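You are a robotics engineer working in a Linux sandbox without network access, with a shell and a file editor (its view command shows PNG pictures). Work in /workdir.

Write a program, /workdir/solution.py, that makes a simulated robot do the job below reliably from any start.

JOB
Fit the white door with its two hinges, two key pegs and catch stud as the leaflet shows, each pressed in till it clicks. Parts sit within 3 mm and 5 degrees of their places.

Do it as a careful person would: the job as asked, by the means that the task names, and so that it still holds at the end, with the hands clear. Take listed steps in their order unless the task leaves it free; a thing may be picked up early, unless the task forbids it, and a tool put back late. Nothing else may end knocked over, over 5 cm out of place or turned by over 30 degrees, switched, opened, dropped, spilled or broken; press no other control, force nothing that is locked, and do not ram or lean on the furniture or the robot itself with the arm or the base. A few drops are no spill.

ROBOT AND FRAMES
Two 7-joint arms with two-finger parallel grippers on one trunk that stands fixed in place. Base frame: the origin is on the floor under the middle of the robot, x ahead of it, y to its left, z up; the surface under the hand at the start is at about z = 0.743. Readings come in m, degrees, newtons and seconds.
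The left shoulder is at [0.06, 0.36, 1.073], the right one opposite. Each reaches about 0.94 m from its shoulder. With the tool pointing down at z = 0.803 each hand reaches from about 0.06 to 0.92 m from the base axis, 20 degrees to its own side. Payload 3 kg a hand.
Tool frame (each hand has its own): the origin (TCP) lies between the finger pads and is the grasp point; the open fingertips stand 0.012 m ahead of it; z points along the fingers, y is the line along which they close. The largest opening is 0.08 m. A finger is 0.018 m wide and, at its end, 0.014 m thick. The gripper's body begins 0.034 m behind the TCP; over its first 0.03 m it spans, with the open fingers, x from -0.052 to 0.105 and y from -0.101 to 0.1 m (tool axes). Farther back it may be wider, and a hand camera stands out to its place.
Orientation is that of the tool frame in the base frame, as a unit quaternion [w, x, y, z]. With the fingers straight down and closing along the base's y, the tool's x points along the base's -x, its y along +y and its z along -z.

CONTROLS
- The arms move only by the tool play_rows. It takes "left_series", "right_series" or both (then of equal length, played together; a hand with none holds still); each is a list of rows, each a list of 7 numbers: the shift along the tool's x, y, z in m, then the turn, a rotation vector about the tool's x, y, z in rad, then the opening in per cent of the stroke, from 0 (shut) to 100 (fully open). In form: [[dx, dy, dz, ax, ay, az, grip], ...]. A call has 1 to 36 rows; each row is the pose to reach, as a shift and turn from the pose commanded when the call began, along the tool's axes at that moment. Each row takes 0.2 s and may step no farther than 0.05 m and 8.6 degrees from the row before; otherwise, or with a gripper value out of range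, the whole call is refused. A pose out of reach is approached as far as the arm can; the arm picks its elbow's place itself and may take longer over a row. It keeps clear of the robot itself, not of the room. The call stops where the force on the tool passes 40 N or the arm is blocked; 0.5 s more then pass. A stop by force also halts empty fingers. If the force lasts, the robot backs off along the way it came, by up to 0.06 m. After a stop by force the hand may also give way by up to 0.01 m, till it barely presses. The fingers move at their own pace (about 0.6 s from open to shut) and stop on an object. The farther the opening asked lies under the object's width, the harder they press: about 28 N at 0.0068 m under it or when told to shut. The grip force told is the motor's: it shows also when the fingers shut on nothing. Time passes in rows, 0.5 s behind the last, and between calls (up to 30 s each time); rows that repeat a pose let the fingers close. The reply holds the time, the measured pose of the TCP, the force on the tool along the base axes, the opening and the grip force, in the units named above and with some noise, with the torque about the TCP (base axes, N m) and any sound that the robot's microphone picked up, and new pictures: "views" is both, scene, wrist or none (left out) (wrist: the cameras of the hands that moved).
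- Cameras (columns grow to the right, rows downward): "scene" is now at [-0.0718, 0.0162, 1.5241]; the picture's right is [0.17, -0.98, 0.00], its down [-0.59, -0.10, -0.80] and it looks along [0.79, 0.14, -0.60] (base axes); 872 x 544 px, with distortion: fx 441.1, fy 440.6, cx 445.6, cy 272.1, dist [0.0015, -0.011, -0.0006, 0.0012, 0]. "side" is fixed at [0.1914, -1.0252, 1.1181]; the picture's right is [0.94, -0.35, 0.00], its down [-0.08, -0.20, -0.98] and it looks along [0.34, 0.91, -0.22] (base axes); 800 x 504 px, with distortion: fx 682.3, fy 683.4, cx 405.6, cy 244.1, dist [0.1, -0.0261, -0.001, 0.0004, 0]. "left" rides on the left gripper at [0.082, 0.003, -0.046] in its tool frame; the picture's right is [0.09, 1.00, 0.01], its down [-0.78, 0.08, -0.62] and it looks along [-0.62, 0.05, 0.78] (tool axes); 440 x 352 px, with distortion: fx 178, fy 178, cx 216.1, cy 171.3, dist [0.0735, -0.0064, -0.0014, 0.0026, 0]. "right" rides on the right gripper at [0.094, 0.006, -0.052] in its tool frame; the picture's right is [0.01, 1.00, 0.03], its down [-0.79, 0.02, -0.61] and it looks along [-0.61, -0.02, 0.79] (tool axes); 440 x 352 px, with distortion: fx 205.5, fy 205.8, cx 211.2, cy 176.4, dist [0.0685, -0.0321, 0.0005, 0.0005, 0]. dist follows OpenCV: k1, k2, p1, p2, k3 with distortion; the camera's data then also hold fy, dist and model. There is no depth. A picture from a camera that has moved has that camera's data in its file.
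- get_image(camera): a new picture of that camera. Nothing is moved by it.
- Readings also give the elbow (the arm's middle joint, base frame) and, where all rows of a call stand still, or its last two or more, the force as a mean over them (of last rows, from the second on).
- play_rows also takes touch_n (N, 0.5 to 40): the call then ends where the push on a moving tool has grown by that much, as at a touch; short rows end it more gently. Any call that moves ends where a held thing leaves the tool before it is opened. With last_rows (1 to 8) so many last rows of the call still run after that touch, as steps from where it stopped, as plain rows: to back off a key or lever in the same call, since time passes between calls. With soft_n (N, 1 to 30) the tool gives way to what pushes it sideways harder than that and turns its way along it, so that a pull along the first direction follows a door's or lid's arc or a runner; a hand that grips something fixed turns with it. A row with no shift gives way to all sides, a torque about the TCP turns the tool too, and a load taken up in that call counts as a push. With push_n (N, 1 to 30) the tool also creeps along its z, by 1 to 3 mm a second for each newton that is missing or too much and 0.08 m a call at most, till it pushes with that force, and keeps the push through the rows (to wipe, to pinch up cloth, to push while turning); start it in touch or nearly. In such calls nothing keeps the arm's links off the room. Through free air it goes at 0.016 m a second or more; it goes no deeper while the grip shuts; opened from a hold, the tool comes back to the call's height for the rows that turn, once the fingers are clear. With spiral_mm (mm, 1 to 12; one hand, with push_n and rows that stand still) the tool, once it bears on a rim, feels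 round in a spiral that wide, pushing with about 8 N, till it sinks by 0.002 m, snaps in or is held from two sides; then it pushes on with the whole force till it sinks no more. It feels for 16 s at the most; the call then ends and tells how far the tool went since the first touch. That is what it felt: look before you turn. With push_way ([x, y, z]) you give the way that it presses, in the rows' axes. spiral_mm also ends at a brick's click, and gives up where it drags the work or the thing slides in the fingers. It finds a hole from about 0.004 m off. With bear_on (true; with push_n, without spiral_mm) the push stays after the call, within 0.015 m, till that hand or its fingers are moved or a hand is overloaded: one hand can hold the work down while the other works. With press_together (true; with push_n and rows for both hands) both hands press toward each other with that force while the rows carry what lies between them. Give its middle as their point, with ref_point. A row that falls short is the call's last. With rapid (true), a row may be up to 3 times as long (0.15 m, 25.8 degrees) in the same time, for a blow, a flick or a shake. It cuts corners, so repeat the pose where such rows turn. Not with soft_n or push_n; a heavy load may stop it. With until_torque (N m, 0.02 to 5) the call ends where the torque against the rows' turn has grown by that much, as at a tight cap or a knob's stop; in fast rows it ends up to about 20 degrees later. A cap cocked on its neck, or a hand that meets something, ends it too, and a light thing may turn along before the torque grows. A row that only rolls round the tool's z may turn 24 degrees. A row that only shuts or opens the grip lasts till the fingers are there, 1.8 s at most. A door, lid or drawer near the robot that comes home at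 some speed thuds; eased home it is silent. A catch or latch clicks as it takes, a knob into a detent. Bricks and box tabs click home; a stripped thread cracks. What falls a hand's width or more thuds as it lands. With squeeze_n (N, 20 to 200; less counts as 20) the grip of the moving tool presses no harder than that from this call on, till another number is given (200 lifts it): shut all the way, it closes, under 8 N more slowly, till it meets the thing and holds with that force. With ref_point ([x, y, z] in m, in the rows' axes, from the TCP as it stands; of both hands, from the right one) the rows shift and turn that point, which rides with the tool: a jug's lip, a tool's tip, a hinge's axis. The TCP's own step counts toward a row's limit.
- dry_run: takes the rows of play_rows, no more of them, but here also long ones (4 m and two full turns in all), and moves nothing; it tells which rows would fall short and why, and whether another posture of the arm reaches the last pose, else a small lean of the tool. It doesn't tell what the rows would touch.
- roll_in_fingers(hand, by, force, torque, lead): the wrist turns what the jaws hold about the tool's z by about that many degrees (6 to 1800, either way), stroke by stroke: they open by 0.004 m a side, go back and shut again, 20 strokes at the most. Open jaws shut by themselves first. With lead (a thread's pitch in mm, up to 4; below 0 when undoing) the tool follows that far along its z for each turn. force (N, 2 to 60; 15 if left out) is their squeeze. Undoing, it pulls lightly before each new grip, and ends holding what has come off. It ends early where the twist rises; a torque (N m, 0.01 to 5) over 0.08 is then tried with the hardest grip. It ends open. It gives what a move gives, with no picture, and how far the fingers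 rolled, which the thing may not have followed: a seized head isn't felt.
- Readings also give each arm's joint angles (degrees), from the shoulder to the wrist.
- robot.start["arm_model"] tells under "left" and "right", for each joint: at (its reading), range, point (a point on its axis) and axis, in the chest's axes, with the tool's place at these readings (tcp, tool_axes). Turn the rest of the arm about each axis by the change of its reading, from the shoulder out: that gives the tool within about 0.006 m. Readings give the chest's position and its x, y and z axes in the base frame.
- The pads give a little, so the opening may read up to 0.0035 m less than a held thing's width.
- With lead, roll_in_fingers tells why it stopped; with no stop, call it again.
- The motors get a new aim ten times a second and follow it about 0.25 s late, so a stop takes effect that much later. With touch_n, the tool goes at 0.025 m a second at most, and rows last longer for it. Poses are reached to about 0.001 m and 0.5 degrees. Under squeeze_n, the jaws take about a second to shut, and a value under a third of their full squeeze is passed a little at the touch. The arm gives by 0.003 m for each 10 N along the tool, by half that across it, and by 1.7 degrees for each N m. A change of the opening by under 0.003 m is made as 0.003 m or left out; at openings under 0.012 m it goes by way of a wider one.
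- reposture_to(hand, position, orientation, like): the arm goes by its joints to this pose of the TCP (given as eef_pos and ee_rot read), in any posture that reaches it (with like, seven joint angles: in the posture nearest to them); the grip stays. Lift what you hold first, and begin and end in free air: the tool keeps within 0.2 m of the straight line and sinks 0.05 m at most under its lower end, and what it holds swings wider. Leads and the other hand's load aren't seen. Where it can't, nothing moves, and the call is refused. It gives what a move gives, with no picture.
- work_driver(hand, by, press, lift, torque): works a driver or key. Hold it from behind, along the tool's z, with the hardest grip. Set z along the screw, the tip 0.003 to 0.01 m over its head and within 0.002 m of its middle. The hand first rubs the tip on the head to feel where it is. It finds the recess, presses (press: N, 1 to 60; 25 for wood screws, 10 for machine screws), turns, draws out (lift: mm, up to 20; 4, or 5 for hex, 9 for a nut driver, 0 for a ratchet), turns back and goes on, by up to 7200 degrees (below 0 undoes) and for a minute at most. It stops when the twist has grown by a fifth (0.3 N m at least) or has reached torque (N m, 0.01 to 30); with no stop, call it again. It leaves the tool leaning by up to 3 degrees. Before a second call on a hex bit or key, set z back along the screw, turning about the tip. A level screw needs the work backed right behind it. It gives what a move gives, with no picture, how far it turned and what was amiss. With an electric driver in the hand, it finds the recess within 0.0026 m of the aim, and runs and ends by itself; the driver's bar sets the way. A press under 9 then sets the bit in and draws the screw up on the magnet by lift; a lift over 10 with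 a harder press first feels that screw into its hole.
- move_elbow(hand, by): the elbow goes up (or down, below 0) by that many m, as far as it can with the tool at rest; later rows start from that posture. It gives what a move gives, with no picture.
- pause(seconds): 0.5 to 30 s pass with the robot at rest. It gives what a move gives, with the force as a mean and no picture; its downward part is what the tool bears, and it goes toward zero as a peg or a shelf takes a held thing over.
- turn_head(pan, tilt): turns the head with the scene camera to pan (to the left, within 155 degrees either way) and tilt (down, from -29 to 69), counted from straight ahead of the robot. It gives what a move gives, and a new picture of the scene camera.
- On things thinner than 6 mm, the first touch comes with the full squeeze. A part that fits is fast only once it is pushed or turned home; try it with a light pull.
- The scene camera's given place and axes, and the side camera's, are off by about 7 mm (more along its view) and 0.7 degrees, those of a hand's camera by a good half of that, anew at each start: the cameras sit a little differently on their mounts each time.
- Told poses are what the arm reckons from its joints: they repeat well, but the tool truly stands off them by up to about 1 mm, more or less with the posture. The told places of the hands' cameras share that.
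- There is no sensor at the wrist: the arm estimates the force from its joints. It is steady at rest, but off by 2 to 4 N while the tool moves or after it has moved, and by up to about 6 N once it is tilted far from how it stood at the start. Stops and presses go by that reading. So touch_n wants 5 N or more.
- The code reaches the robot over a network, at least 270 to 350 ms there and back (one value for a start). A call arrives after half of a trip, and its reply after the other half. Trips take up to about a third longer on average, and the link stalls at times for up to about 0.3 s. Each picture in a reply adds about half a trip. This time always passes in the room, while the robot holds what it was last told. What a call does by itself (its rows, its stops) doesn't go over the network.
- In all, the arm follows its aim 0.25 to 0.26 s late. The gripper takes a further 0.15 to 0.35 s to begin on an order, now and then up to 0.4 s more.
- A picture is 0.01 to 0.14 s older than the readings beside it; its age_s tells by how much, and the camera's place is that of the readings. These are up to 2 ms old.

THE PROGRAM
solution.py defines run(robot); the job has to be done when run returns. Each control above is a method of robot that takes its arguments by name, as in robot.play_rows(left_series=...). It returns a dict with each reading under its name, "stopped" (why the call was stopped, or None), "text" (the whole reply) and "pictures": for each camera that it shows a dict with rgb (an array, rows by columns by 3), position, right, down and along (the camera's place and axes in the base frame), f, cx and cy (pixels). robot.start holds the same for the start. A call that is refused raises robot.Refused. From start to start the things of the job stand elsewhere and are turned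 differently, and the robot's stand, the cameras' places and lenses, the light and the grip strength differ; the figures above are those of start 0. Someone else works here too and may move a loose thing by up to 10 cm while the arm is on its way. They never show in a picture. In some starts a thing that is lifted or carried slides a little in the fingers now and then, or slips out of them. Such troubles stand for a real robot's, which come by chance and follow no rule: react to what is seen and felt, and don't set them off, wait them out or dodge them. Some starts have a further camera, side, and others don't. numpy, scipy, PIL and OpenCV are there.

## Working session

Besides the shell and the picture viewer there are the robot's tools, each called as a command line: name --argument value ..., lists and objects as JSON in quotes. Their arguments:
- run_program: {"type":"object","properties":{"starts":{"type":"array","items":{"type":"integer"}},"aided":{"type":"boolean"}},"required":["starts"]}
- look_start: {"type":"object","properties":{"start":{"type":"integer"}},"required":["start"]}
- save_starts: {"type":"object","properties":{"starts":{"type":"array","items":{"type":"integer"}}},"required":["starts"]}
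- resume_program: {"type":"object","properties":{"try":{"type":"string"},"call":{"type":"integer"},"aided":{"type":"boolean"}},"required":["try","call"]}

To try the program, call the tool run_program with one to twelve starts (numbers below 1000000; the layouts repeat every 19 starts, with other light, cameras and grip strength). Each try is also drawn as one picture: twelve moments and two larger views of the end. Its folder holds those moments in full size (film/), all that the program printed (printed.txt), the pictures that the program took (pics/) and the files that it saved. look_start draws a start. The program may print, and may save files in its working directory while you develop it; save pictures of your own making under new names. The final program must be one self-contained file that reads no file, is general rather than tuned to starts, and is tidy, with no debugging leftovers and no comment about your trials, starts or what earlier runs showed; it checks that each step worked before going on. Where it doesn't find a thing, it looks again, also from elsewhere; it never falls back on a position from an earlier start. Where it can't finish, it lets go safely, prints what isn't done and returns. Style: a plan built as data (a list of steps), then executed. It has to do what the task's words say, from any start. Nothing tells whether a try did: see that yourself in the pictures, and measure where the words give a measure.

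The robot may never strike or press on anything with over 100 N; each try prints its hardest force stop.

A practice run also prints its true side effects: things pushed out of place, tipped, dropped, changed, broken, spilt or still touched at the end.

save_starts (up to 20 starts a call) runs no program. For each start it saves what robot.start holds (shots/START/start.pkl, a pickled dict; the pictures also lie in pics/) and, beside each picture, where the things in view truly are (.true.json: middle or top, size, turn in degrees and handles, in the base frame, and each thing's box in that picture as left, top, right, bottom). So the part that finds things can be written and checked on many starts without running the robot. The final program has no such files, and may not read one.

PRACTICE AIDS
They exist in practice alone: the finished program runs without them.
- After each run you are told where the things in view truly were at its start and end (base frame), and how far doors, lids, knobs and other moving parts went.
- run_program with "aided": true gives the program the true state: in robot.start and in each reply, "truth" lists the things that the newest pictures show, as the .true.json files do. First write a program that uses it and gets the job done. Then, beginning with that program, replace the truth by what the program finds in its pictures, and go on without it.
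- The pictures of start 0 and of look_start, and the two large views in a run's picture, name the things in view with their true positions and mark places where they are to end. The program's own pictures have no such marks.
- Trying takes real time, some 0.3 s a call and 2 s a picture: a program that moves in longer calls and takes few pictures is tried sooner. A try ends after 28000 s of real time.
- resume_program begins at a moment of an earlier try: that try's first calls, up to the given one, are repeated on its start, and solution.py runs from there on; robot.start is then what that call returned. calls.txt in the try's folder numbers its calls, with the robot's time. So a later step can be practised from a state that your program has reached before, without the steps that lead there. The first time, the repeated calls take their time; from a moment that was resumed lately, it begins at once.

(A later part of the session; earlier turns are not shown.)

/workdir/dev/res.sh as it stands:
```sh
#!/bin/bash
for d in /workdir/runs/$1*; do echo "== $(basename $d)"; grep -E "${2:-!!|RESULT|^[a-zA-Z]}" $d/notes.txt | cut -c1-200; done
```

```bash
cd /workdir; for s in 3002 3010; do dev/res.sh 033_start$s '!!|held|bias|entered|rim|inserted|RESULT|standing|^[a-zA-Z]' | sed -E 's/ stopped in row.*touch/ T/; s/ r\[[^]]*\]//' | cut -c1-130; done
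```

```text
== 033_start3002
  86 held r stud0(-97,1,-180)0.27 d[-4.9 -0.6  1.7] true[ 0.4 -0.1 -0.2] dtilt -0 w 0.0148
  86 bias 3.7
  89 entered r [-0.1 -0.1  5.6] 0.0004211 F [-2. -1.  0.] w 0.0148 T
  90 rim r [-0.9  0.1  5.4] 0.0006211 F [-0. -4. 11.] w 0.0148 
  93 entered r [2.1 0.6 5.6] 0.0004211 F [-2. -3. -2.] w 0.0148 T
  94 rim r [2.  0.4 5.5] 0.0005211 F [-0. -2. 10.] w 0.0148 
  97 entered r [-2.5 -1.5  5.8] 0.0002211 F [-2. -2. -1.] w 0.0148 T
  98 rim r [-3.4 -1.6  5.7] 0.0003211 F [ 1. -2. 10.] w 0.0148 
 101 entered r [ 4.8 -0.5  0.1] 0.005921 F [-5. -1. -0.] w 0.0148 
 101 inserted r [ 4.8 -0.5  0.1] F [-5. -1. -0.] w 0.0148 
 113 RESULT catch stud True true[0.6 1.  0.4] dtilt 0
 146 !! play_rows stopped in row 9 (left hand): the held thing left the tool
fit the far key peg: the key peg has slipped out of the fingers
 194 held l peg0(35,-1,90)0.68 d[-1.3 -0.1 -1.2] true[-1.  -0.1 -0.8] dtilt -0 w 0.0119
 194 bias -3.7
 197 entered l [-0.5  0.3 13.1] -0.001141 F [-1. -0.  1.] w 0.0119 T
 198 rim l [-0.6  0.3 13.1] -0.001141 F [-3.  0. 12.] w 0.0119 
 201 entered l [-0.1 -1.9 12.7] -0.0007407 F [-0. -0.  0.] w 0.0119 T
 202 rim l [-1.  -1.5  6.7] 0.005259 F [ 2. -3.  8.] w 0.0119 
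 205 inserted l [-1.8 -1.   1.2] F [ 3. -3.  5.] w 0.0119 
 207 RESULT key peg True true[-1.7  1.6  0.4] dtilt 1
 241 held r peg0(-35,3,-165)0.34 d[-1.6 -0.8  0.5] true[-0.   0.1  0.5] dtilt 1 w 0.0122
 241 bias 5
 244 entered r [-0.  -0.3 11.5] 0.0004908 F [-1.  1.  0.] w 0.0122 T
 245 rim r [-0.2 -0.5 11.4] 0.0005908 F [ 1. -0. 11.] w 0.0122 
 248 entered r [ 2.1  0.6 11.5] 0.0004908 F [-2. -1.  0.] w 0.0122 T
 249 rim r [ 1.2 -0.3 11.3] 0.0006908 F [ 1. -1. 10.] w 0.0122 
 252 entered r [-2.  -1.7 11.3] 0.0006908 F [ 1. -0.  0.] w 0.0122 T
 253 rim r [-2.9 -1.3 11.2] 0.0007908 F [ 1. -2. 10.] w 0.0122 
 256 entered r [ 2.7  0.1 11.4] 0.0005908 F [ 0. -1. -2.] w 0.0122 T
 257 rim r [ 2.5 -0.2 11.3] 0.0006908 F [ 2. -1.  9.] w 0.0122 
 260 entered r [-5.2 -1.6 11.3] 0.0006908 F [-1.  0. -1.] w 0.0122 T
 261 rim r [-5.4 -1.9 11.2] 0.0007908 F [ 1. -1. 10.] w 0.0122 
 264 entered r [-0.1  2.7 11.3] 0.0006908 F [-1. -1.  1.] w 0.0122 T
 265 rim r [-0.3  2.6 11.2] 0.0007908 F [-3. -2. 10.] w 0.0122 
 268 entered r [-0.4 -1.1 11.1] 0.0008908 F [-2. -0. -0.] w 0.0122 T
 269 rim r [-0.7 -1.6 11.1] 0.0008908 F [-3.  2. 10.] w 0.0122 
 272 entered r [-1.2 -0.8 11.2] 0.0007908 F [-1. -0.  0.] w 0.0122 T
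 273 rim r [-1.6 -0.8 11.2] 0.0007908 F [1. 0. 9.] w 0.0122 
 276 entered r [-2.1 -1.6 11.4] 0.0005908 F [-1.  0.  0.] w 0.0122 T
 277 rim r [-2.5 -1.8 11.3] 0.0006908 F [-1.  1. 11.] w 0.0122 
 280 entered r [5.5 1.1 5.3] 0.006691 F [-2.  1. -3.] w 0.0122 T
 283 inserted r [ 5.4  0.8 -0.8] F [-0.  3.  4.] w 0.0122 
 285 RESULT key peg True true[0.7 0.2 0.2] dtilt 0
 332 bias -4
 335 entered l [ 0.6 -0.3 11.5] -1.396e-05 F [-2.  0.  2.] w 0.018 T
 336 rim l [-0.2  0.  11.6] -0.000114 F [ 0. -1.  9.] w 0.018 
 339 entered l [ 0.9  0.3 11.3] 0.000186 F [-3. -1.  1.] w 0.018 T
 340 rim l [ 0.8  0.3 11.4] 8.604e-05 F [-3. -1. 10.] w 0.018 
 343 entered l [-3.1  0.7 11.4] 8.604e-05 F [-1. -1.  1.] w 0.018 T
 344 rim l [-3.5  1.1 11.5] -1.396e-05 F [ 1. -3. 10.] w 0.018 
 347 entered l [ 4.1  0.4 10.4] 0.001086 F [-2.  0.  2.] w 0.018 T
 348 rim l [ 3.9  0.4 10.5] 0.000986 F [-0.  0. 10.] w 0.018 
 351 entered l [-4.9  0.7 11.1] 0.000386 F [-0. -0. -0.] w 0.018 T
 352 rim l [-5.7  1.5 11.2] 0.000286 F [ 1. -2.  9.] w 0.018 
 355 entered l [-0.6 -2.  11. ] 0.000486 F [-2.  1.  1.] w 0.018 T
 356 rim l [-1.  -1.4 11. ] 0.000486 F [ 1.  1. 10.] w 0.018 
 359 entered l [-0.5  1.5 11. ] 0.000486 F [-1. -1.  0.] w 0.018 T
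 360 rim l [-1.1  1.8 11.3] 0.000186 F [ 0. -3.  9.] w 0.018 
 363 entered l [-1.5 -0.8 11.2] 0.000286 F [-1. -0.  1.] w 0.018 T
 364 rim l [-1.9 -0.6 11.2] 0.000286 F [ 1. -0.  9.] w 0.018 
 367 entered l [-2.9  1.5 11.2] 0.000286 F [-1. -1.  1.] w 0.018 T
 368 rim l [-2.9  2.  11.4] 8.604e-05 F [-0. -2.  9.] w 0.018 
 371 entered l [ 7.1  1.2 11. ] 0.000486 F [-2. -0.  1.] w 0.018 T
 372 rim l [ 6.7  1.3 10.3] 0.001186 F [ 0. -2.  9.] w 0.018 
fit the right hinge: the cup hinge does not go into its hole
 406 standing inge0(103,-129,-0) 
 420 bias 6
 423 entered l [-0.  -0.4 11.4] 0.0001367 F [-1.  1.  1.] w 0.018 T
 424 rim l [-0.7 -0.3 11.4] 0.0001367 F [-2. -0.  9.] w 0.018 
 427 entered l [ 1.1  0.6 11.8] -0.0002633 F [-2.  0.  1.] w 0.018 T
 428 rim l [ 0.6  0.9 11.6] -6.325e-05 F [-1.  0. 10.] w 0.018 
 431 entered l [-3.3  0.9 11.4] 0.0001367 F [-1. -1.  0.] w 0.018 T
 432 rim l [-4.3  1.5 11.5] 3.675e-05 F [ 1. -1.  9.] w 0.018 
 435 entered l [ 2.8 -0.1  9.6] 0.001937 F [-1. -0. -1.] w 0.018 T
 436 rim l [1.5 0.7 3.6] 0.007937 F [ 1. -3.  5.] w 0.018 
 440 inserted l [-2.6 -0.2 -0.2] F [-15.   2.   8.] w 0.018 
 442 RESULT cup hinge True true[2.  0.8 0.9] dtilt 0
 505 entered l [0.4 0.1 1.6] 0.009888 F [-1.  0. -0.] w 0.018 T
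 508 inserted l [-0.2  0.1  0.4] F [ 0. -1.  4.] w 0.018 
 510 RESULT cup hinge True true[0.1 0.9 0.9] dtilt 0
Done: all five fittings have clicked home.
cpu 133
== 033_start3010
 119 held l stud0(-102,-1,-135)0.63 d[ 0.2  0.4 -2.1] true[ 0.3 -0.3 -0.4] dtilt -0 w 0.0146
 119 bias 3.7
 122 entered l [0.4 0.2 6.8] -0.000397 F [-2. -2. -3.] w 0.0146 T
 123 rim l [-0.1  0.2  6.7] -0.000297 F [-1. -1. 10.] w 0.0146 
 126 entered l [-0.2  1.8  6.7] -0.000297 F [-1. -0. -2.] w 0.0146 T
 127 rim l [-0.3  1.7  6.6] -0.000197 F [-1. -0.  9.] w 0.0146 
 130 entered l [-2.6 -0.7  6.7] -0.000297 F [-0. -1. -3.] w 0.0146 T
 131 rim l [-3.  -0.8  6.6] -0.000197 F [-0. -1. 10.] w 0.0146 
 134 entered l [3.2 3.8 6.8] -0.000397 F [-2. -1. -2.] w 0.0146 T
 135 rim l [2.2 3.7 6.9] -0.000497 F [-0. -1. 10.] w 0.0146 
 138 entered l [-3.9 -3.3 -0.5] 0.006903 F [-1.  0. -1.] w 0.0146 
 138 inserted l [-3.9 -3.3 -0.5] F [-1.  0. -1.] w 0.0146 
 148 RESULT catch stud True true[-1.4  0.1 -0.6] dtilt 0
 188 held l peg0(33,-2,105)0.61 d[-0.8  0.6 -1.4] true[-1.5  0.3 -1.5] dtilt -0 w 0.0118
 188 bias -3.7
 191 entered l [-0.2 -0.3 13.3] -0.001269 F [ 1. -1. -1.] w 0.0118 T
 192 rim l [-0.4 -0.3 13.2] -0.001169 F [ 1. -1. 10.] w 0.0118 
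 195 entered l [ 0.  -0.3 13.3] -0.001269 F [-0.  2. -1.] w 0.0118 T
 196 rim l [-0.7 -0.4 13.2] -0.001169 F [2. 1. 9.] w 0.0118 
 199 entered l [-1.6  1.5 13.1] -0.001069 F [ 2.  0. -1.] w 0.0118 T
 200 rim l [-1.9  1.7 13.1] -0.001069 F [ 4. -1.  9.] w 0.0118 
 203 entered l [ 0.7 -3.1  6.3] 0.005731 F [-1.  3. -0.] w 0.0118 T
 206 inserted l [ 0.1 -2.9  1. ] F [7. 1. 3.] w 0.0118 
 208 RESULT key peg True true[-0.4 -0.2 -0.6] dtilt 0
 244 held l peg0(-35,-0,165)0.34 d[-1.7 -0.8 -0.3] true[0.2 0.4 0.2] dtilt 1 w 0.0121
 244 bias 5
 247 entered l [-0.1 -0.2 11.6] 0.0004011 F [-0. -1. -1.] w 0.0121 T
 248 rim l [-0.4  0.  11.5] 0.0005011 F [-2. -1. 11.] w 0.0121 
 251 entered l [ 0.9 -0.2 11.6] 0.0004011 F [ 0. -0. -1.] w 0.0121 T
 252 rim l [ 0.5 -0.2 11.5] 0.0005011 F [ 0. -1. 10.] w 0.0121 
 255 entered l [-3.2  1.9 11.9] 0.0001011 F [-0. -1. -0.] w 0.0121 T
 256 rim l [-3.6  2.  11.3] 0.0007011 F [ 1. -2. 11.] w 0.0121 
 259 entered l [ 3.9 -1.3 11.4] 0.0006011 F [-1. -1. -0.] w 0.0121 T
 260 rim l [ 3.3 -0.7 11.4] 0.0006011 F [ 2. -1. 10.] w 0.0121 
 263 entered l [-5.3  1.8 11.6] 0.0004011 F [-0. -2. -0.] w 0.0121 T
 264 rim l [-5.5  1.9 11.5] 0.0005011 F [ 2. -1. 10.] w 0.0121 
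 267 entered l [-0.5  2.2 11.5] 0.0005011 F [-1. -1. -2.] w 0.0121 T
 268 rim l [-0.9  2.7 11.4] 0.0006011 F [ 0. -2. 10.] w 0.0121 
 271 entered l [-1.2 -0.5 11.4] 0.0006011 F [-0. -1. -1.] w 0.0121 T
 272 rim l [-1.5 -0.1 11.5] 0.0005011 F [-0. -1. 10.] w 0.0121 
 275 entered l [-2.8  1.6 11.6] 0.0004011 F [-1. -1. -1.] w 0.0121 T
 276 rim l [-3.2  0.7 11.5] 0.0005011 F [ 0. -2. 10.] w 0.0121 
 279 entered l [-2.9 -0.5 11.3] 0.0007011 F [-2. -1. -1.] w 0.0121 T
 280 rim l [-3.1 -0.1 11.2] 0.0008011 F [ 0.  0. 10.] w 0.0121 
 283 entered l [ 5.3 -2.3  4.6] 0.007401 F [ 0. -1. -0.] w 0.0121 T
 286 inserted l [ 4.8 -2.  -0.6] F [ 1. -2.  4.] w 0.0121 
 288 RESULT key peg True true[ 0.6 -0.7 -0.6] dtilt 1
 327 bias -4
 330 entered r [ 0.  -0.2 12. ] -0.0005125 F [-1. -1.  2.] w 0.018 T
 331 rim r [ 0.  -0.1 12. ] -0.0005125 F [-1. -2. 10.] w 0.018 
 334 entered r [ 1.6 -0.2 11.7] -0.0002125 F [-1. -2.  1.] w 0.018 T
 335 rim r [ 0.8 -0.3 12.1] -0.0006125 F [ 3. -1.  9.] w 0.018 
 338 entered r [-2.3 -0.9 11.9] -0.0004125 F [ 0. -1.  1.] w 0.018 T
 339 rim r [-3.7 -0.4 11.8] -0.0003125 F [ 4. -1.  9.] w 0.018 
 342 entered r [ 4.8  0.  11. ] 0.0004875 F [-1. -0.  2.] w 0.018 T
 343 rim r [ 3.8  0.  11.4] 8.75e-05 F [ 3. -0.  9.] w 0.018 
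 346 entered r [-5.8 -0.7 11.6] -0.0001125 F [2. 0. 2.] w 0.018 T
 347 rim r [-6.2 -0.8 11.7] -0.0002125 F [2. 1. 9.] w 0.018 
 350 entered r [ 0.3 -1.6 11.4] 8.75e-05 F [-0.  0.  2.] w 0.018 T
 351 rim r [ 0.  -1.7 11.4] 8.75e-05 F [0. 2. 9.] w 0.018 
 354 entered r [ 0.7  0.1 11.2] 0.0002875 F [-0. -3.  2.] w 0.018 T
 355 rim r [ 0.   0.1 11.6] -0.0001125 F [ 1. -3. 10.] w 0.018 
 358 entered r [-2.6 -1.1 11.1] 0.0003875 F [ 0. -2.  2.] w 0.018 T
 359 rim r [-3.1 -1.2 11.6] -0.0001125 F [-1.  0. 10.] w 0.018 
 362 entered r [-1.7  0.6 11.5] -1.25e-05 F [-2. -2.  1.] w 0.018 T
 363 rim r [-2.4  0.1 11.6] -0.0001125 F [-1. -3. 11.] w 0.018 
 366 entered r [ 5.5  0.6 10.7] 0.0007875 F [-2. -1.  1.] w 0.018 T
 367 rim r [ 5.2 -0.4 10.6] 0.0008875 F [ 1. -2. 10.] w 0.018 
fit the right hinge: the cup hinge does not go into its hole
 401 standing inge0(101,-131,-0)0.07 
 415 bias 6
 418 entered r [ 0.3  0.3 10.9] 0.0005875 F [-2.  0.  3.] w 0.018 T
 419 rim r [ 0.1  0.3 10.9] 0.0005875 F [-1.  0. 10.] w 0.018 
 422 entered r [ 1.3 -0.9 10.8] 0.0006875 F [-2. -1.  4.] w 0.018 T
 423 rim r [ 1.3 -0.7 10.8] 0.0006875 F [-0. -2. 10.] w 0.018 
 426 entered r [-2.7  0.1 11.1] 0.0003875 F [ 1. -1.  3.] w 0.018 T
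 427 rim r [-2.8 -0.2 11.1] 0.0003875 F [ 1. -2.  9.] w 0.018 
 430 entered r [ 4.6 -1.  10.1] 0.001387 F [-3. -2.  3.] w 0.018 T
 431 rim r [ 4.6 -0.9 10.2] 0.001287 F [-2. -3. 10.] w 0.018 
 434 entered r [-5.7 -0.4 10.8] 0.0006875 F [ 1. -1.  2.] w 0.018 T
 435 rim r [-6.2 -0.4 10.9] 0.0005875 F [ 2. -3. 11.] w 0.018 
 438 entered r [ 0.2  1.3 10.5] 0.0009875 F [-4. -1.  4.] w 0.018 T
 439 rim r [ 0.2  1.1 10.4] 0.001087 F [-4. -1. 11.] w 0.018 
 442 entered r [ 0.4 -1.9 10.3] 0.001187 F [-2.  1.  2.] w 0.018 T
 443 rim r [-0.2 -1.7 10.5] 0.0009875 F [-0.  2. 10.] w 0.018 
 446 entered r [-1.5  0.5 10.5] 0.0009875 F [-0. -1.  1.] w 0.018 T
 447 rim r [-1.7  0.4 10.5] 0.0009875 F [-1. -3. 10.] w 0.018 
 450 entered r [-2.5 -1.6 10.5] 0.0009875 F [ 1. -0.  1.] w 0.018 T
 451 rim r [-2.7 -1.8 10.5] 0.0009875 F [ 0.  0. 10.] w 0.018 
 454 entered r [ 6.4 -1.5 10. ] 0.001487 F [-2. -2.  1.] w 0.018 T
 455 rim r [ 5.7 -1.5 10.1] 0.001387 F [ 2. -2. 10.] w 0.018 
fit the right hinge: the cup hinge does not go into its hole
 488 standing inge0(102,-130,-0) 
 505 entered r [ 0.8 -0.1  3. ] 0.008539 F [-0. -2.  2.] w 0.018 T
 509 inserted r [ 0.6 -0.4  1.7] F [ 1. -3.  5.] w 0.018 
 511 RESULT cup hinge True true[ 0.4 -0.1  0.2] dtilt 0
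 568 entered l [-0.  -0.3  2. ] 0.009452 F [ 0. -1.  1.] w 0.018 T
 571 inserted l [ 0.7 -0.6  0.5] F [ 4. -2.  3.] w 0.018 
 573 RESULT cup hinge True true[-0.5 -0.8 -0.1] dtilt 0
Done: all five fittings have clicked home.
cpu 149
```

```bash
cd /workdir; ls; ls src dev; wc -l src/*; cat dev/dbg.py; cat dev/build.sh dev/final.sh dev/res.sh
```

```text
dev
pics
runs
shots
solution.py
src
src_015
src_019
src_025
start0
tools_list.py
dev:
bg
build.sh
core.py
dbg.py
ed.py
ex1.py
ex2.py
ex3.py
ex4.py
ex5.py
fake.py
final.sh
hw.py
layouts.pkl
lib0.py
logs.py
maps.py
mklay.py
mkres.py
mont.py
o1.txt
o2.txt
off.py
res.sh
show.py
sv.py
t1.py
t10.py
t11.py
t2.py
t3.py
t4.py
t5.py
t6.py
t7.py
t8.py
t9.py
t_butt.py
t_cal.py
t_cal2.py
t_find.py
track.py
util.py
why.py

src:
a_base.py
b_kit.py
c_arm.py
d_view.py
e_find.py
f_cell.py
g_grips.py
h_skills.py
i_main.py
  134 src/a_base.py
  150 src/b_kit.py
  398 src/c_arm.py
  176 src/d_view.py
  320 src/e_find.py
  149 src/f_cell.py
  223 src/g_grips.py
  405 src/h_skills.py
   42 src/i_main.py
 1997 total


# ======== development only ========
import pickle, time
np.set_printoptions(suppress=True, precision=4, linewidth=200)
_LOG=[]; _SV=[]; _TR=[]; _CELL=[]; _N=[0]
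_BIAS=[3.7,-3.7,5,-4,6]
def _brief(r):
    keys=('clock','left_','right_','chest','head pan','left joints','right joints','stops so far')
    t=' | '.join(l for l in r['text'].split('\n') if not l.startswith(keys))
    return t.replace('the force on the tool changed by as much as was asked','touch').split('; the commanded')[0]
def _truth(arm,part):
    t=[x for x in arm.cell.state.get('truth',[]) if x['name']==part.kind.name]
    if not t: return ''
    x=min(t,key=lambda x:length(apply(inverse(arm.bench),x['centre'])-part.middle))
    return f"true{((apply(inverse(arm.bench@part.pose),x['centre'])-part.kind.middle)/MM).round(1)} dtilt {x['tilt']-angle_between(part.pose[:3,2],Z):.0f}"
def _gs(g):
    t=g.tool; p=apply(t,[0,0,PAD_MIDDLE])/MM
    return f"w{g.width/MM:.0f}z{p[2]:.0f}a{np.degrees(np.arctan2(-t[0,2],-t[2,2])):.0f}/{np.degrees(np.arcsin(t[1,2])):.0f}"
def _s(x):
    if isinstance(x,Part): return f"{x.kind.name[-4:].strip()}{x.rest}({x.middle[0]/MM:.0f},{x.middle[1]/MM:.0f},{heading(x.pose[:3,0] if abs(x.pose[2,2])>0.9 else -x.pose[:3,2]):.0f})"+(f"{x.score:.2f}" if x.score else '')
    if isinstance(x,Carry): return f"{x.arm.name[0]}:{_gs(x.grip)}->{_s(x.place)}"
    if isinstance(x,list): return ' '.join(_s(y) for y in x)
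    if isinstance(x,(float,np.floating)): return f'{x:.4g}'
    return str(x)
def _rel(a,b):
    d=inverse(a.pose)@b.pose
    return f"d{((apply(d,a.kind.middle)-a.kind.middle)/MM).round(1)} r{np.degrees(rotvec(d)).round(1)}"
def note(tag,*a):
    head=f'{_N[0]:4d} {tag}'
    if tag=='views':
        c=a[1]; arm=c.arms['left']
        _SV.append(dict(views=[(v.picture,v.pose,[(b.pose,b.half) for b in v.screens],k.white) for k,vs in a[0].items() for v in vs],fitted=[(p.kind.name,p.pose) for p in c.fitted],bench=arm.bench,truth=list({(t['name'],tuple(t['centre'])):t for tt in _TR[-12:] for t in tt}.values())))
    elif tag=='bias':
        if _BIAS:
            b=_BIAS.pop(0); arm=a[0]; w=unit(np.cross(Y,arm.load.pose[:3,2])); arm.load.pose=shift(*w*b*MM)@arm.load.pose; print(head,b)
    elif tag=='RESULT':
        c,seat=a; arm=max(c.arms.values(),key=lambda x:np.abs(x.joints-x.home).max()); v=arm.snap(); _TR.clear()
        _LOG.append((f'done{_N[0]}',v.picture,v.pose,[(b.pose,b.half) for b in v.screens],arm.white,seat.kind.name,seat.pose,seat.pose,arm.pose,arm.bench,c.state.get('truth')))
        print(head,seat.kind.name,seat.home,_truth(arm,seat))
    elif tag in('hover','held','look'):
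        arm,p,q=a[:3]; print(head,arm.name[0],_s(q),_rel(p,q),_truth(arm,p),'w',arm.reading('width'))
        v=arm.cell._last; _LOG.append((f'{tag}{_N[0]}',v.picture,v.pose,[(b.pose,b.half) for b in v.screens],arm.white,p.kind.name,p.pose,q.pose,arm.pose,arm.bench,arm.cell.state.get('truth')))
    elif a and isinstance(a[0],Arm):
        arm=a[0]; rest=[((arm.pose[:3,3]-x[:3,3])/MM).round(1) if isinstance(x,np.ndarray) and x.shape==(4,4) else x for x in a[1:]]
        print(head,arm.name[0],*[_s(x) for x in rest],'F',arm.force.round(0),'w',arm.reading('width'),_brief(arm.cell.state))
    else: print(head,*[_s(x) for x in a])
_call,_study,_run=Cell.call,Cell.study,run
def _c(self,control,**k):
    _N[0]+=1
    try: r=_call(self,control,**k)
    except self.robot.Refused as e:
        print(f'{_N[0]:4d} !! refused',control,e); raise
    b=_brief(r)
    if k.get('views'): _TR.append(r.get('truth',[]))
    if ('heard' in b or r['stopped']) and not k.get('push_n') and not (k.get('touch_n') and b.endswith('touch') and 'heard' not in b): print(f'{_N[0]:4d} !!',control,b)
    return r
def _st(self,arm,view):
    self._last=view; return _study(self,arm,view)
Cell.call,Cell.study=_c,_st
def run(robot):
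    t=time.process_time()
    try: _run(robot)
    finally:
        pickle.dump(_LOG,open('log.pkl','wb')); pickle.dump(_SV,open('sv.pkl','wb')); print('cpu',round(time.process_time()-t))
#!/bin/bash
cd /workdir
cat src/[a-i]_*.py dev/dbg.py > dev/core.py
# the printed text goes to a file, so that the run's reply stays short
(cat dev/core.py; cat <<'X'
import builtins as _b
_f=open('notes.txt','w')
def print(*a):
    _b.print(*a,file=_f,flush=True)
    if str(a[0]).startswith(('Not done','Done')): _b.print(*a)
X
) > solution.py
#!/bin/bash
cd /workdir
cat src/[a-i]_*.py | grep -vE '^\s*note\(' | python -c "
import sys,re
s=sys.stdin.read()
s=re.sub(r'\n+(# -{20,})',r'\n\n\n\1',s)
sys.stdout.write(s.rstrip()+'\n')" > ${1:-solution.py}
python - ${1:-solution.py} <<'X'
import ast,sys,re,collections
s=open(sys.argv[1]).read(); t=ast.parse(s)
words=collections.Counter(re.findall(r'\w+',s))
for n in ast.walk(t):
    names=[n.name] if isinstance(n,(ast.FunctionDef,ast.ClassDef)) else [n.id] if isinstance(n,ast.Name) and isinstance(n.ctx,ast.Store) else [n.attr] if isinstance(n,ast.Attribute) and isinstance(n.ctx,ast.Store) else []
    for x in names:
        if words[x]<2 and not x.startswith('_'): print('unused',x)
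    if isinstance(n,ast.FunctionDef):
        loads={m.id for m in ast.walk(n) if isinstance(m,ast.Name) and isinstance(m.ctx,ast.Load)}
        for x in {m.id for m in ast.walk(n) if isinstance(m,ast.Name) and isinstance(m.ctx,ast.Store)}|{a.arg for a in n.args.args}:
            if x not in loads and x not in('_','self'): print('unused local',n.name,x)
print(len(s.split('\n')),'lines, longest',max(map(len,s.split('\n'))))
X
#!/bin/bash
for d in /workdir/runs/$1*; do echo "== $(basename $d)"; grep -E "${2:-!!|RESULT|^[a-zA-Z]}" $d/notes.txt | cut -c1-200; done
```

```bash
cd /workdir; cat src/h_skills.py
```

```text
# ---------------------------------------------------------------- handling a part

IN_HOLE = {STUD: 2.5 * MM, PEG: 2.5 * MM, HINGE: 6 * MM}
DIPS = [(0, 0), (2.5, 0), (-2.5, 0), (5, 0), (-5, 0), (1.2, 2), (1.2, -2), (-1.2, 2), (-1.2, -2), (7.5, 0)]
GRIPPING_TIME = 8.5


def tool_yaw(pose):
    return heading(pose[:3, 1]) - 90


def locate(cell, views, part, span, guess=None):
    """The part as the views show it: where it is thought to be, or else within the span of there."""
    guess = guess or part
    seen = fit_part(views, guess, cell.covers(), ON_FLOOR)
    others = [other for other in cell.loose + cell.fitted if other is not part]
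    for found in find_parts(views, [part.kind], *guess.middle[:2, None] + (-span, span), cell.covers(), 3):
        if (found.score > seen.score + 0.08 and (seen.score < CLEAR_SCORE or overlap(found, seen))
                and not any(overlap(found, other) for other in others)):
            return found
    return seen


def inspect(cell, arm, part, yaw):
    """Looks at a loose part from close by, from more sides if need be, and corrects its pose; returns the views."""
    arm.spread(STROKE)
    views = []
    for swing, farther in ((0, 0), (45, 0), (-45, 0.06), (0, 0.1)):
        distance = 0.1 + 0.9 * part.kind.tall + farther
        views.append(cell.study(arm, arm.look(part.middle, distance, yaw + swing, 10 * (part.rest == STANDING), 15)))
        for some, needed in ((views[-1:], CLEAR_SCORE), (views, FAIR_SCORE))[:len(views)]:
            seen = locate(cell, some, part, 0.11 + farther / 2)
            note('look', arm, part, seen)
            if seen.score > needed:
                part.pose, part.rest = seen.pose, seen.rest
                return some
    raise Trouble(f'the {part.kind.name} is not where it was')


class Track:
    """Follows a round part that may be creeping over the bench."""

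    def __init__(self, cell, part):
        self.cell, self.part, self.seen_at, self.speed = cell, part, cell.clock, np.zeros(3)

    def at(self, clock):
        """The part at that time, if it goes on and glances off what it meets."""
        points, walls = apply(self.part.pose, self.part.kind.points), walls_around(self.cell, self.part)
        steps = np.array([apply(turn(Z, angle), self.speed) * np.cos(np.radians(angle))
                          for angle in (0, -12, 12, -24, 24, -36, 36, 90)]) * (clock - self.seen_at) / 20
        least, way = min(0, clearance(points[None], walls)[0]) - 0.1 * MM, np.zeros(3)
        for _ in range(20):
            way += steps[np.argmax(clearance(points + (way + steps)[:, None], walls) > least)]
        return replace(self.part, pose=shift(*way) @ self.part.pose)

    def watch(self, arm, wait):
        if wait >= 0.5:
            self.cell.call('pause', seconds=wait)
        view = self.cell.study(arm, arm.snap())
        seen = locate(self.cell, [view], self.part, 0.03, self.at(self.cell.clock))
        note('hover', arm, self.at(self.cell.clock), seen)
        if seen.score > FAIR_SCORE:
            self.speed = (seen.middle - self.part.middle) * (1, 1, 0) / (self.cell.clock - self.seen_at)
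            self.part.pose, self.seen_at = seen.pose, self.cell.clock


def head_off(cell, track):
    """Grips a creeping part where it will have room, and lays it on the door; tells whether there is such a place."""
    part = track.part
    due = {track.at(cell.clock + seconds): cell.clock + seconds for seconds in (17, 23, 30, 38)}
    grips = [grip for grip in GRIPS[part.kind] if grip.cost < 0.3 and not grip.inserts]
    reaches = [replace(reach, cost=reach.cost + k / 3 + 9 * (ahead.middle[0] < TABLE_FRONT))
               for k, ahead in enumerate(due) for grip in grips for reach in ways_to_catch(ahead, grip)]
    options = cell.options(reaches, part)
    if not options:
        return False
    arm, reach = options[0]
    ahead, grip = reach.note
    arm.disturbed = part
    arm.spread(reach.opening)
    arm.travel(reach.posture)
    track.watch(arm, due[ahead] - GRIPPING_TIME - 2 - cell.clock)
    reach = arm.choose(ways_to_catch(track.at(cell.clock + GRIPPING_TIME), grip), cell.obstacles(part), SNUG)
    note('catch', arm, (track.speed / MM).round(2), due[ahead], cell.clock, reach.note[0], reach.opening)
    grasp(cell, arm, grip, part, reach)
    lay_aside(cell, arm)
    return True


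def catch(cell, arm, part):
    """Follows a part that has just been seen astray till it rests or is headed off; tells whether it was creeping."""
    for again in range(8):
        track = Track(cell, part)
        track.watch(arm, 0.5)
        if length(track.speed) < 0.5 * MM:
            return again > 0
        if head_off(cell, track):
            break
        track.watch(arm, 8)
        inspect(cell, arm, part, tool_yaw(arm.pose))
    return True


def approach(cell, arm, grip, part):
    """Brings the hand over a loose part and returns the reach for it, or None if it now calls for another grip."""
    before, boxes = replace(part), cell.obstacles(part)
    for again in range(3):
        views = inspect(cell, arm, part, tool_yaw(part.pose @ grip.tool))
        moved, before = strayed(part, before), replace(part)
        if moved > 0.004 and part.kind is not HINGE and catch(cell, arm, part):
            return None
        reach = min(arm.feasible(ways_to_take(part, grip), boxes, SNUG, 5), key=arm.effort, default=None)
        if reach is None or (moved > 0.01 and reach.cost > 2.5):
            return None
        held = inverse(part.pose) @ reach.way[1]
        arm.spread(reach.opening + 0.014 * arm.can_spread(reach.way[0], reach.opening, reach.opening + 0.014))
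        arm.travel(reach.posture)
        close = cell.study(arm, arm.snap())
        seen = locate(cell, [close], part, 0.11)
        note('hover', arm, part, seen)
        if seen.score > FAIR_SCORE and strayed(part, seen) < 0.004:
            part.pose = fit_part([*views, close], part, cell.covers(), ON_FLOOR, reaches=(2.5, 1.5)).pose
            return replace(reach, way=from_above(part.pose @ held))
        elsewhere = seen.score > FAIR_SCORE and not overlap(seen, part)
        if again >= 1 + elsewhere and moved < 0.002:
            return reach
    raise Trouble(f'the {part.kind.name} does not keep still')


def grasp(cell, arm, grip, part, reach):
    """Comes down on a loose part, grips it and lifts it."""
    above, goal = reach.way
    arm.move(above, reach.opening, wait=3)
    arm.disturbed = part
    if arm.lower(goal, 0.004, 0):
        if arm.pose[2, 3] > goal[2, 3] + 0.0025:
            note('met', arm, goal)
            raise Trouble(f'the fingers met something beside the {part.kind.name}')
        arm.move(shift(z=FLOOR_GAP) @ arm.pose)
    stopped = arm.shut(grip.width)['stopped']
    note('shut', arm, grip.width, cell.clock)
    if not stopped and max(grip.width - 0.0055, 0.003) < arm.reading('width') < grip.width + 0.002:
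        arm.load = Part(part.kind, inverse(grip.tool), part.rest)
        if not arm.move(above, pace=0.004, touch_n=2 * TOUCH)['stopped']:
            cell.loose.remove(part)
            return
    arm.load = None
    arm.move(opening=reach.opening, wait=2)
    raise Trouble(f'the {part.kind.name} is not squarely between the fingers')


def check_load(cell, arm):
    """Looks how far a turned part has slid in the fingers; only a slide across the line of sight shows."""
    view = cell.study(arm, arm.snap(-0.0015))
    held = replace(arm.load, pose=arm.pose @ arm.load.pose)
    seen = fit_part([view], held, [], (5, 1, 5, 0, 0, 0), arm.pose, (4, 2.5, 1.5, 1.5))
    note('held', arm, held, seen, view)
    across = unit(np.cross(arm.load.middle - arm.lens[:3, 3], Y))
    if seen.score > LEAST_SCORE:
        slide = (seen.middle - held.middle) @ arm.pose[:3, :3] @ across
        arm.load.pose = shift(*across * (slide - np.clip(slide, -MM, MM))) @ arm.load.pose


def set_down(cell, arm, grip, place):
    """Sets the held part down and lets go of it, slowly, so that it neither rolls nor topples."""
    reach = arm.choose(ways_to_put(place, grip), cell.obstacles(), SNUG)
    arm.travel(reach.posture)
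    above, goal = reach.way
    arm.lower(goal, 0.008, 0.005)
    note('down', arm, goal)
    arm.load = arm.disturbed = None
    cell.loose.append(place)
    arm.move(opening=arm.reading('width') + 0.004, wait=4)
    arm.move(opening=reach.opening, wait=2)
    arm.move(above, pace=0.008)


def lay_aside(cell, arm):
    """Sets the held part down on the handiest free place."""
    grip = Grip(inverse(arm.load.pose), arm.reading('width'))
    reaches = [reach for place in free_places(cell, arm.load) for reach in ways_to_put(place, grip)]
    set_down(cell, arm, grip, arm.choose(reaches, cell.obstacles(), SNUG).note[0])


def pursue(cell, arm, part):
    """Looks under the hand for a round part that has got away, before it can creep off the bench."""
    part.pose, part.rest = part.kind.resting(*arm.pose[:2, 3], 0), LYING
    if part not in cell.loose:
        cell.loose.append(part)
    inspect(cell, arm, part, tool_yaw(arm.pose))
    catch(cell, arm, part)


def shove(cell, arm, reach, part):
    """Pushes a part along to a better place."""
    before = replace(part)
    inspect(cell, arm, part, tool_yaw(reach.way[0]))
    if strayed(part, before) > 0.003:
        return
    arm.spread(0)
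    arm.travel(reach.posture)
    if arm.lower(reach.way[1], 0.004, 0):
        arm.move(shift(z=FLOOR_GAP) @ arm.pose)
    arm.move(reach.way[-1] @ inverse(reach.way[1]) @ arm.pose, pace=0.0025, touch_n=TOUCH + 2)
    note('shoved', arm, reach.way[-1])
    arm.move(shift(z=HOVER) @ arm.pose, pace=0.004)
    part.pose = reach.note @ part.pose
    inspect(cell, arm, part, tool_yaw(reach.way[0]))
    if part.kind is not HINGE:
        catch(cell, arm, part)


def clear_away(cell, parts):
    """Takes the handiest of these loose parts to a free place."""
    takes = [(arm, reach) for part in parts for arm, reach in cell.options(
        [reach for grip in GRIPS[part.kind] if not grip.inserts for reach in ways_to_take(part, grip)], part)]
    if not takes:
        raise Trouble('neither hand gets at it')
    arm, reach = min(takes, key=lambda take: take[1].cost)
    part, grip = reach.note
    reach = approach(cell, arm, grip, part)
    if reach:
        grasp(cell, arm, grip, part, reach)
        lay_aside(cell, arm)


def make_room(cell, part):
    """Shoves a part that cannot be gripped as it lies, or else takes a neighbour out of the way."""
    shoves = cell.options(ways_to_shove(cell, part), part)
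    if shoves:
        shove(cell, *shoves[0], part)
    else:
        clear_away(cell, [other for other in cell.loose
                          if other is not part and clearance(part.skin()[None], other.boxes())[0] < 0.04])


def aim(cell, arm, grip, seat, hole):
    """Measures the hole anew, from about where the hand will be, for the door has some play in its jig."""
    yaw = tool_yaw(arm.choose(ways_to_insert(seat, grip), cell.fixtures(), SNUG).way[0])
    arm.spread(STROKE)
    for swing in (0, 40):
        view = arm.look(np.array([hole[0] * MM, hole[1] * MM, DOOR_TOP]), 0.15, yaw + swing, -10)
        centre = hole_centre(view, np.array(hole) * MM)
        if centre is not None:
            note('hole', arm.name, (centre / MM - hole[:2]).round(1))
            seat.pose = seat.kind.seat(centre / MM)
            return


def press(arm, seat, lowest):
    """Presses down, harder and harder, till a click is heard or the tool has sunk so low; then eases off."""
    for force in (12, 18, 24, 30, 30):
        if not seat.home and arm.pose[2, 3] > lowest:
            arm.push(force, 7)
            note('push', arm, force)
    if not seat.home and arm.pose[2, 3] > lowest:
        arm.move(shift(z=-0.002) @ arm.pose, pace=0.4 * MM, wait=3)
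        note('push', arm, 34)
    if arm.force[2] > TOUCH:
        arm.push(5, 6)


def feel_for_hole(arm, seat, goal, entry):
    """Dips the held part till it sinks into its hole, first along the line on which it can slide in the fingers."""
    kind, sideways = seat.kind, goal[:3, 1]
    onward = np.cross(sideways, Z)
    onward *= np.copysign(1, onward @ goal[:3, 2])
    depths = {}

    def depth():
        return entry + goal[2, 3] - arm.pose[2, 3]

    def rim():
        return min([0, *depths.values()])

    def dip(spot):
        target = shift(*np.dot(spot, [onward, sideways]) * MM) @ goal
        if depths:
            arm.move(shift(z=depth() - rim() + 0.003) @ arm.pose, pace=0.002)
            arm.move(shift(z=entry - depth()) @ target, pace=0.003)
        touched = arm.lower(target, entry - rim() + 0.004, 0.004 * (entry == kind.sunk))
        note('entered', arm, goal, depth())
        if depth() < -0.007 or (entry == kind.sunk and not touched):
            raise Trouble(f'the {kind.name} does not meet the door where it should')
        if depth() < IN_HOLE[kind]:
            arm.push(10, 6)
            note('rim', arm, goal, depth())
        depths[spot] = depth()
        return seat.home or depth() - rim() >= IN_HOLE[kind]

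    arm.move(shift(z=entry + 0.012) @ goal, pace=0.006, touch_n=TOUCH)
    for spot in DIPS:
        if dip(spot) or (max(depths.values()) - rim() >= IN_HOLE[kind] and dip(max(depths, key=depths.get))):
            return
    raise Trouble(f'the {kind.name} does not go into its hole')


def insert(cell, arm, grip, seat):
    """Brings the held part into its hole, pushes it as far as the fingers can go, and lets go."""
    reach = arm.choose(ways_to_insert(seat, grip), cell.obstacles(), SNUG)
    arm.travel(reach.posture)
    if seat.kind is not HINGE:
        check_load(cell, arm)
    note('bias', arm)
    goal = reach.way[1] @ inverse(arm.load.pose @ grip.tool)
    entry = entry_depth(seat.kind, grip)
    cell.entered.add(seat)
    feel_for_hole(arm, seat, goal, entry)
    press(arm, seat, goal[2, 3] + (-0.005 if entry == seat.kind.sunk else 0.003))
    note('inserted', arm, goal)
    arm.load = arm.disturbed = None
    cell.fitted.append(seat)
    arm.move(opening=reach.opening, wait=3)
    arm.move(shift(z=HOVER) @ arm.pose, pace=0.008)


def press_home(cell, seat):
    """Presses on the top of a part that stands in its hole, with a fingertip, till it is home."""
    top = apply(seat.pose, [8 * MM * (seat.kind is HINGE), 0, seat.kind.tall])
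    reaches = [Reach(abs(tilt) / 10, from_above(shift(*top) @ attitude(yaw, tilt) @ shift(0, -0.005, -FINGERTIP)), 0)
               for yaw in range(0, 360, 30) for tilt in (0, 12, 24, 36)]
    arm, reach = cell.best_arm(reaches, seat)
    above, goal = reach.way
    arm.spread(0)
    arm.travel(reach.posture)
    if arm.lower(goal, 0.012, 0.004):
        note('top', arm, goal)
        press(arm, seat, goal[2, 3] - 0.004)
        seat.home = seat.home or abs(arm.pose[2, 3] - goal[2, 3]) < 0.0015
    else:
        cell.entered.discard(seat)
    note('top', arm, goal)
    arm.move(above, pace=0.008)
    if not seat.home:
        cell.fitted.remove(seat)
        raise Trouble(f'the {seat.kind.name} has not clicked home')


def bring(cell, seat, hole):
    """Plans the way of a loose part into the seat and follows it, as long as the part lies as planned."""
    plans = [(*plan_carries(cell, part, seat), part) for part in cell.loose if part.kind is seat.kind]
    if not plans:
        raise Trouble(f'no loose {seat.kind.name} is to be seen')
    _, carries, part = min(plans, key=lambda plan: plan[0] + 10 * (0 < plan[2].score < FAIR_SCORE))
    note('plan', carries)
    if not carries:
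        make_room(cell, part)
    for carry in carries:
        cell.mishaps.append((carry.arm, carry.grip))
        if carry.place is seat:
            aim(cell, carry.arm, carry.grip, seat, hole)
        reach = approach(cell, carry.arm, carry.grip, part)
        if reach:
            grasp(cell, carry.arm, carry.grip, part, reach)
            part = carry.place
            (insert if part is seat else set_down)(cell, carry.arm, carry.grip, part)
        cell.mishaps.pop()
        if not reach:
            return


def fit(cell, kind, hole):
    """Fits one part of that kind into the hole, unless one is home there."""
    seat = cell.seat_at_work = cell.seats.setdefault(hole, Part(kind, kind.seat(hole)))
    if cell.unseen:
        survey(cell)
    for _ in range(5):
        if seat not in cell.fitted:
            bring(cell, seat, hole)
    if seat not in cell.fitted:
        raise Trouble(f'the {kind.name} cannot be gripped')
    if not seat.home:
        press_home(cell, seat)
    note('RESULT', cell, seat)


def secure(cell):
    """Goes over the fittings again if one has been heard to come loose."""
    for hole, seat in cell.seats.items():
        if not seat.home:
            fit(cell, seat.kind, hole)
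    if not all(seat.home for seat in cell.seats.values()):
        raise Trouble('a fitting has come loose')


def let_go(cell):
    """Takes the hands up from the work and sees to what they hold or have just lost."""
    for arm in cell.arms.values():
        if arm.pose[2, 3] < 0.12:
            arm.move(shift(z=HOVER) @ arm.pose, pace=0.008)
        if arm.load:
            lay_aside(cell, arm)
        lost, arm.disturbed = arm.disturbed, None
        if lost and lost.kind is not HINGE:
            pursue(cell, arm, lost)
    cell.unseen = [WORK_AREA]


def withdraw(cell):
    if any(arm.load for arm in cell.arms.values()):
        let_go(cell)
    for arm in cell.arms.values():
        arm.park()
```

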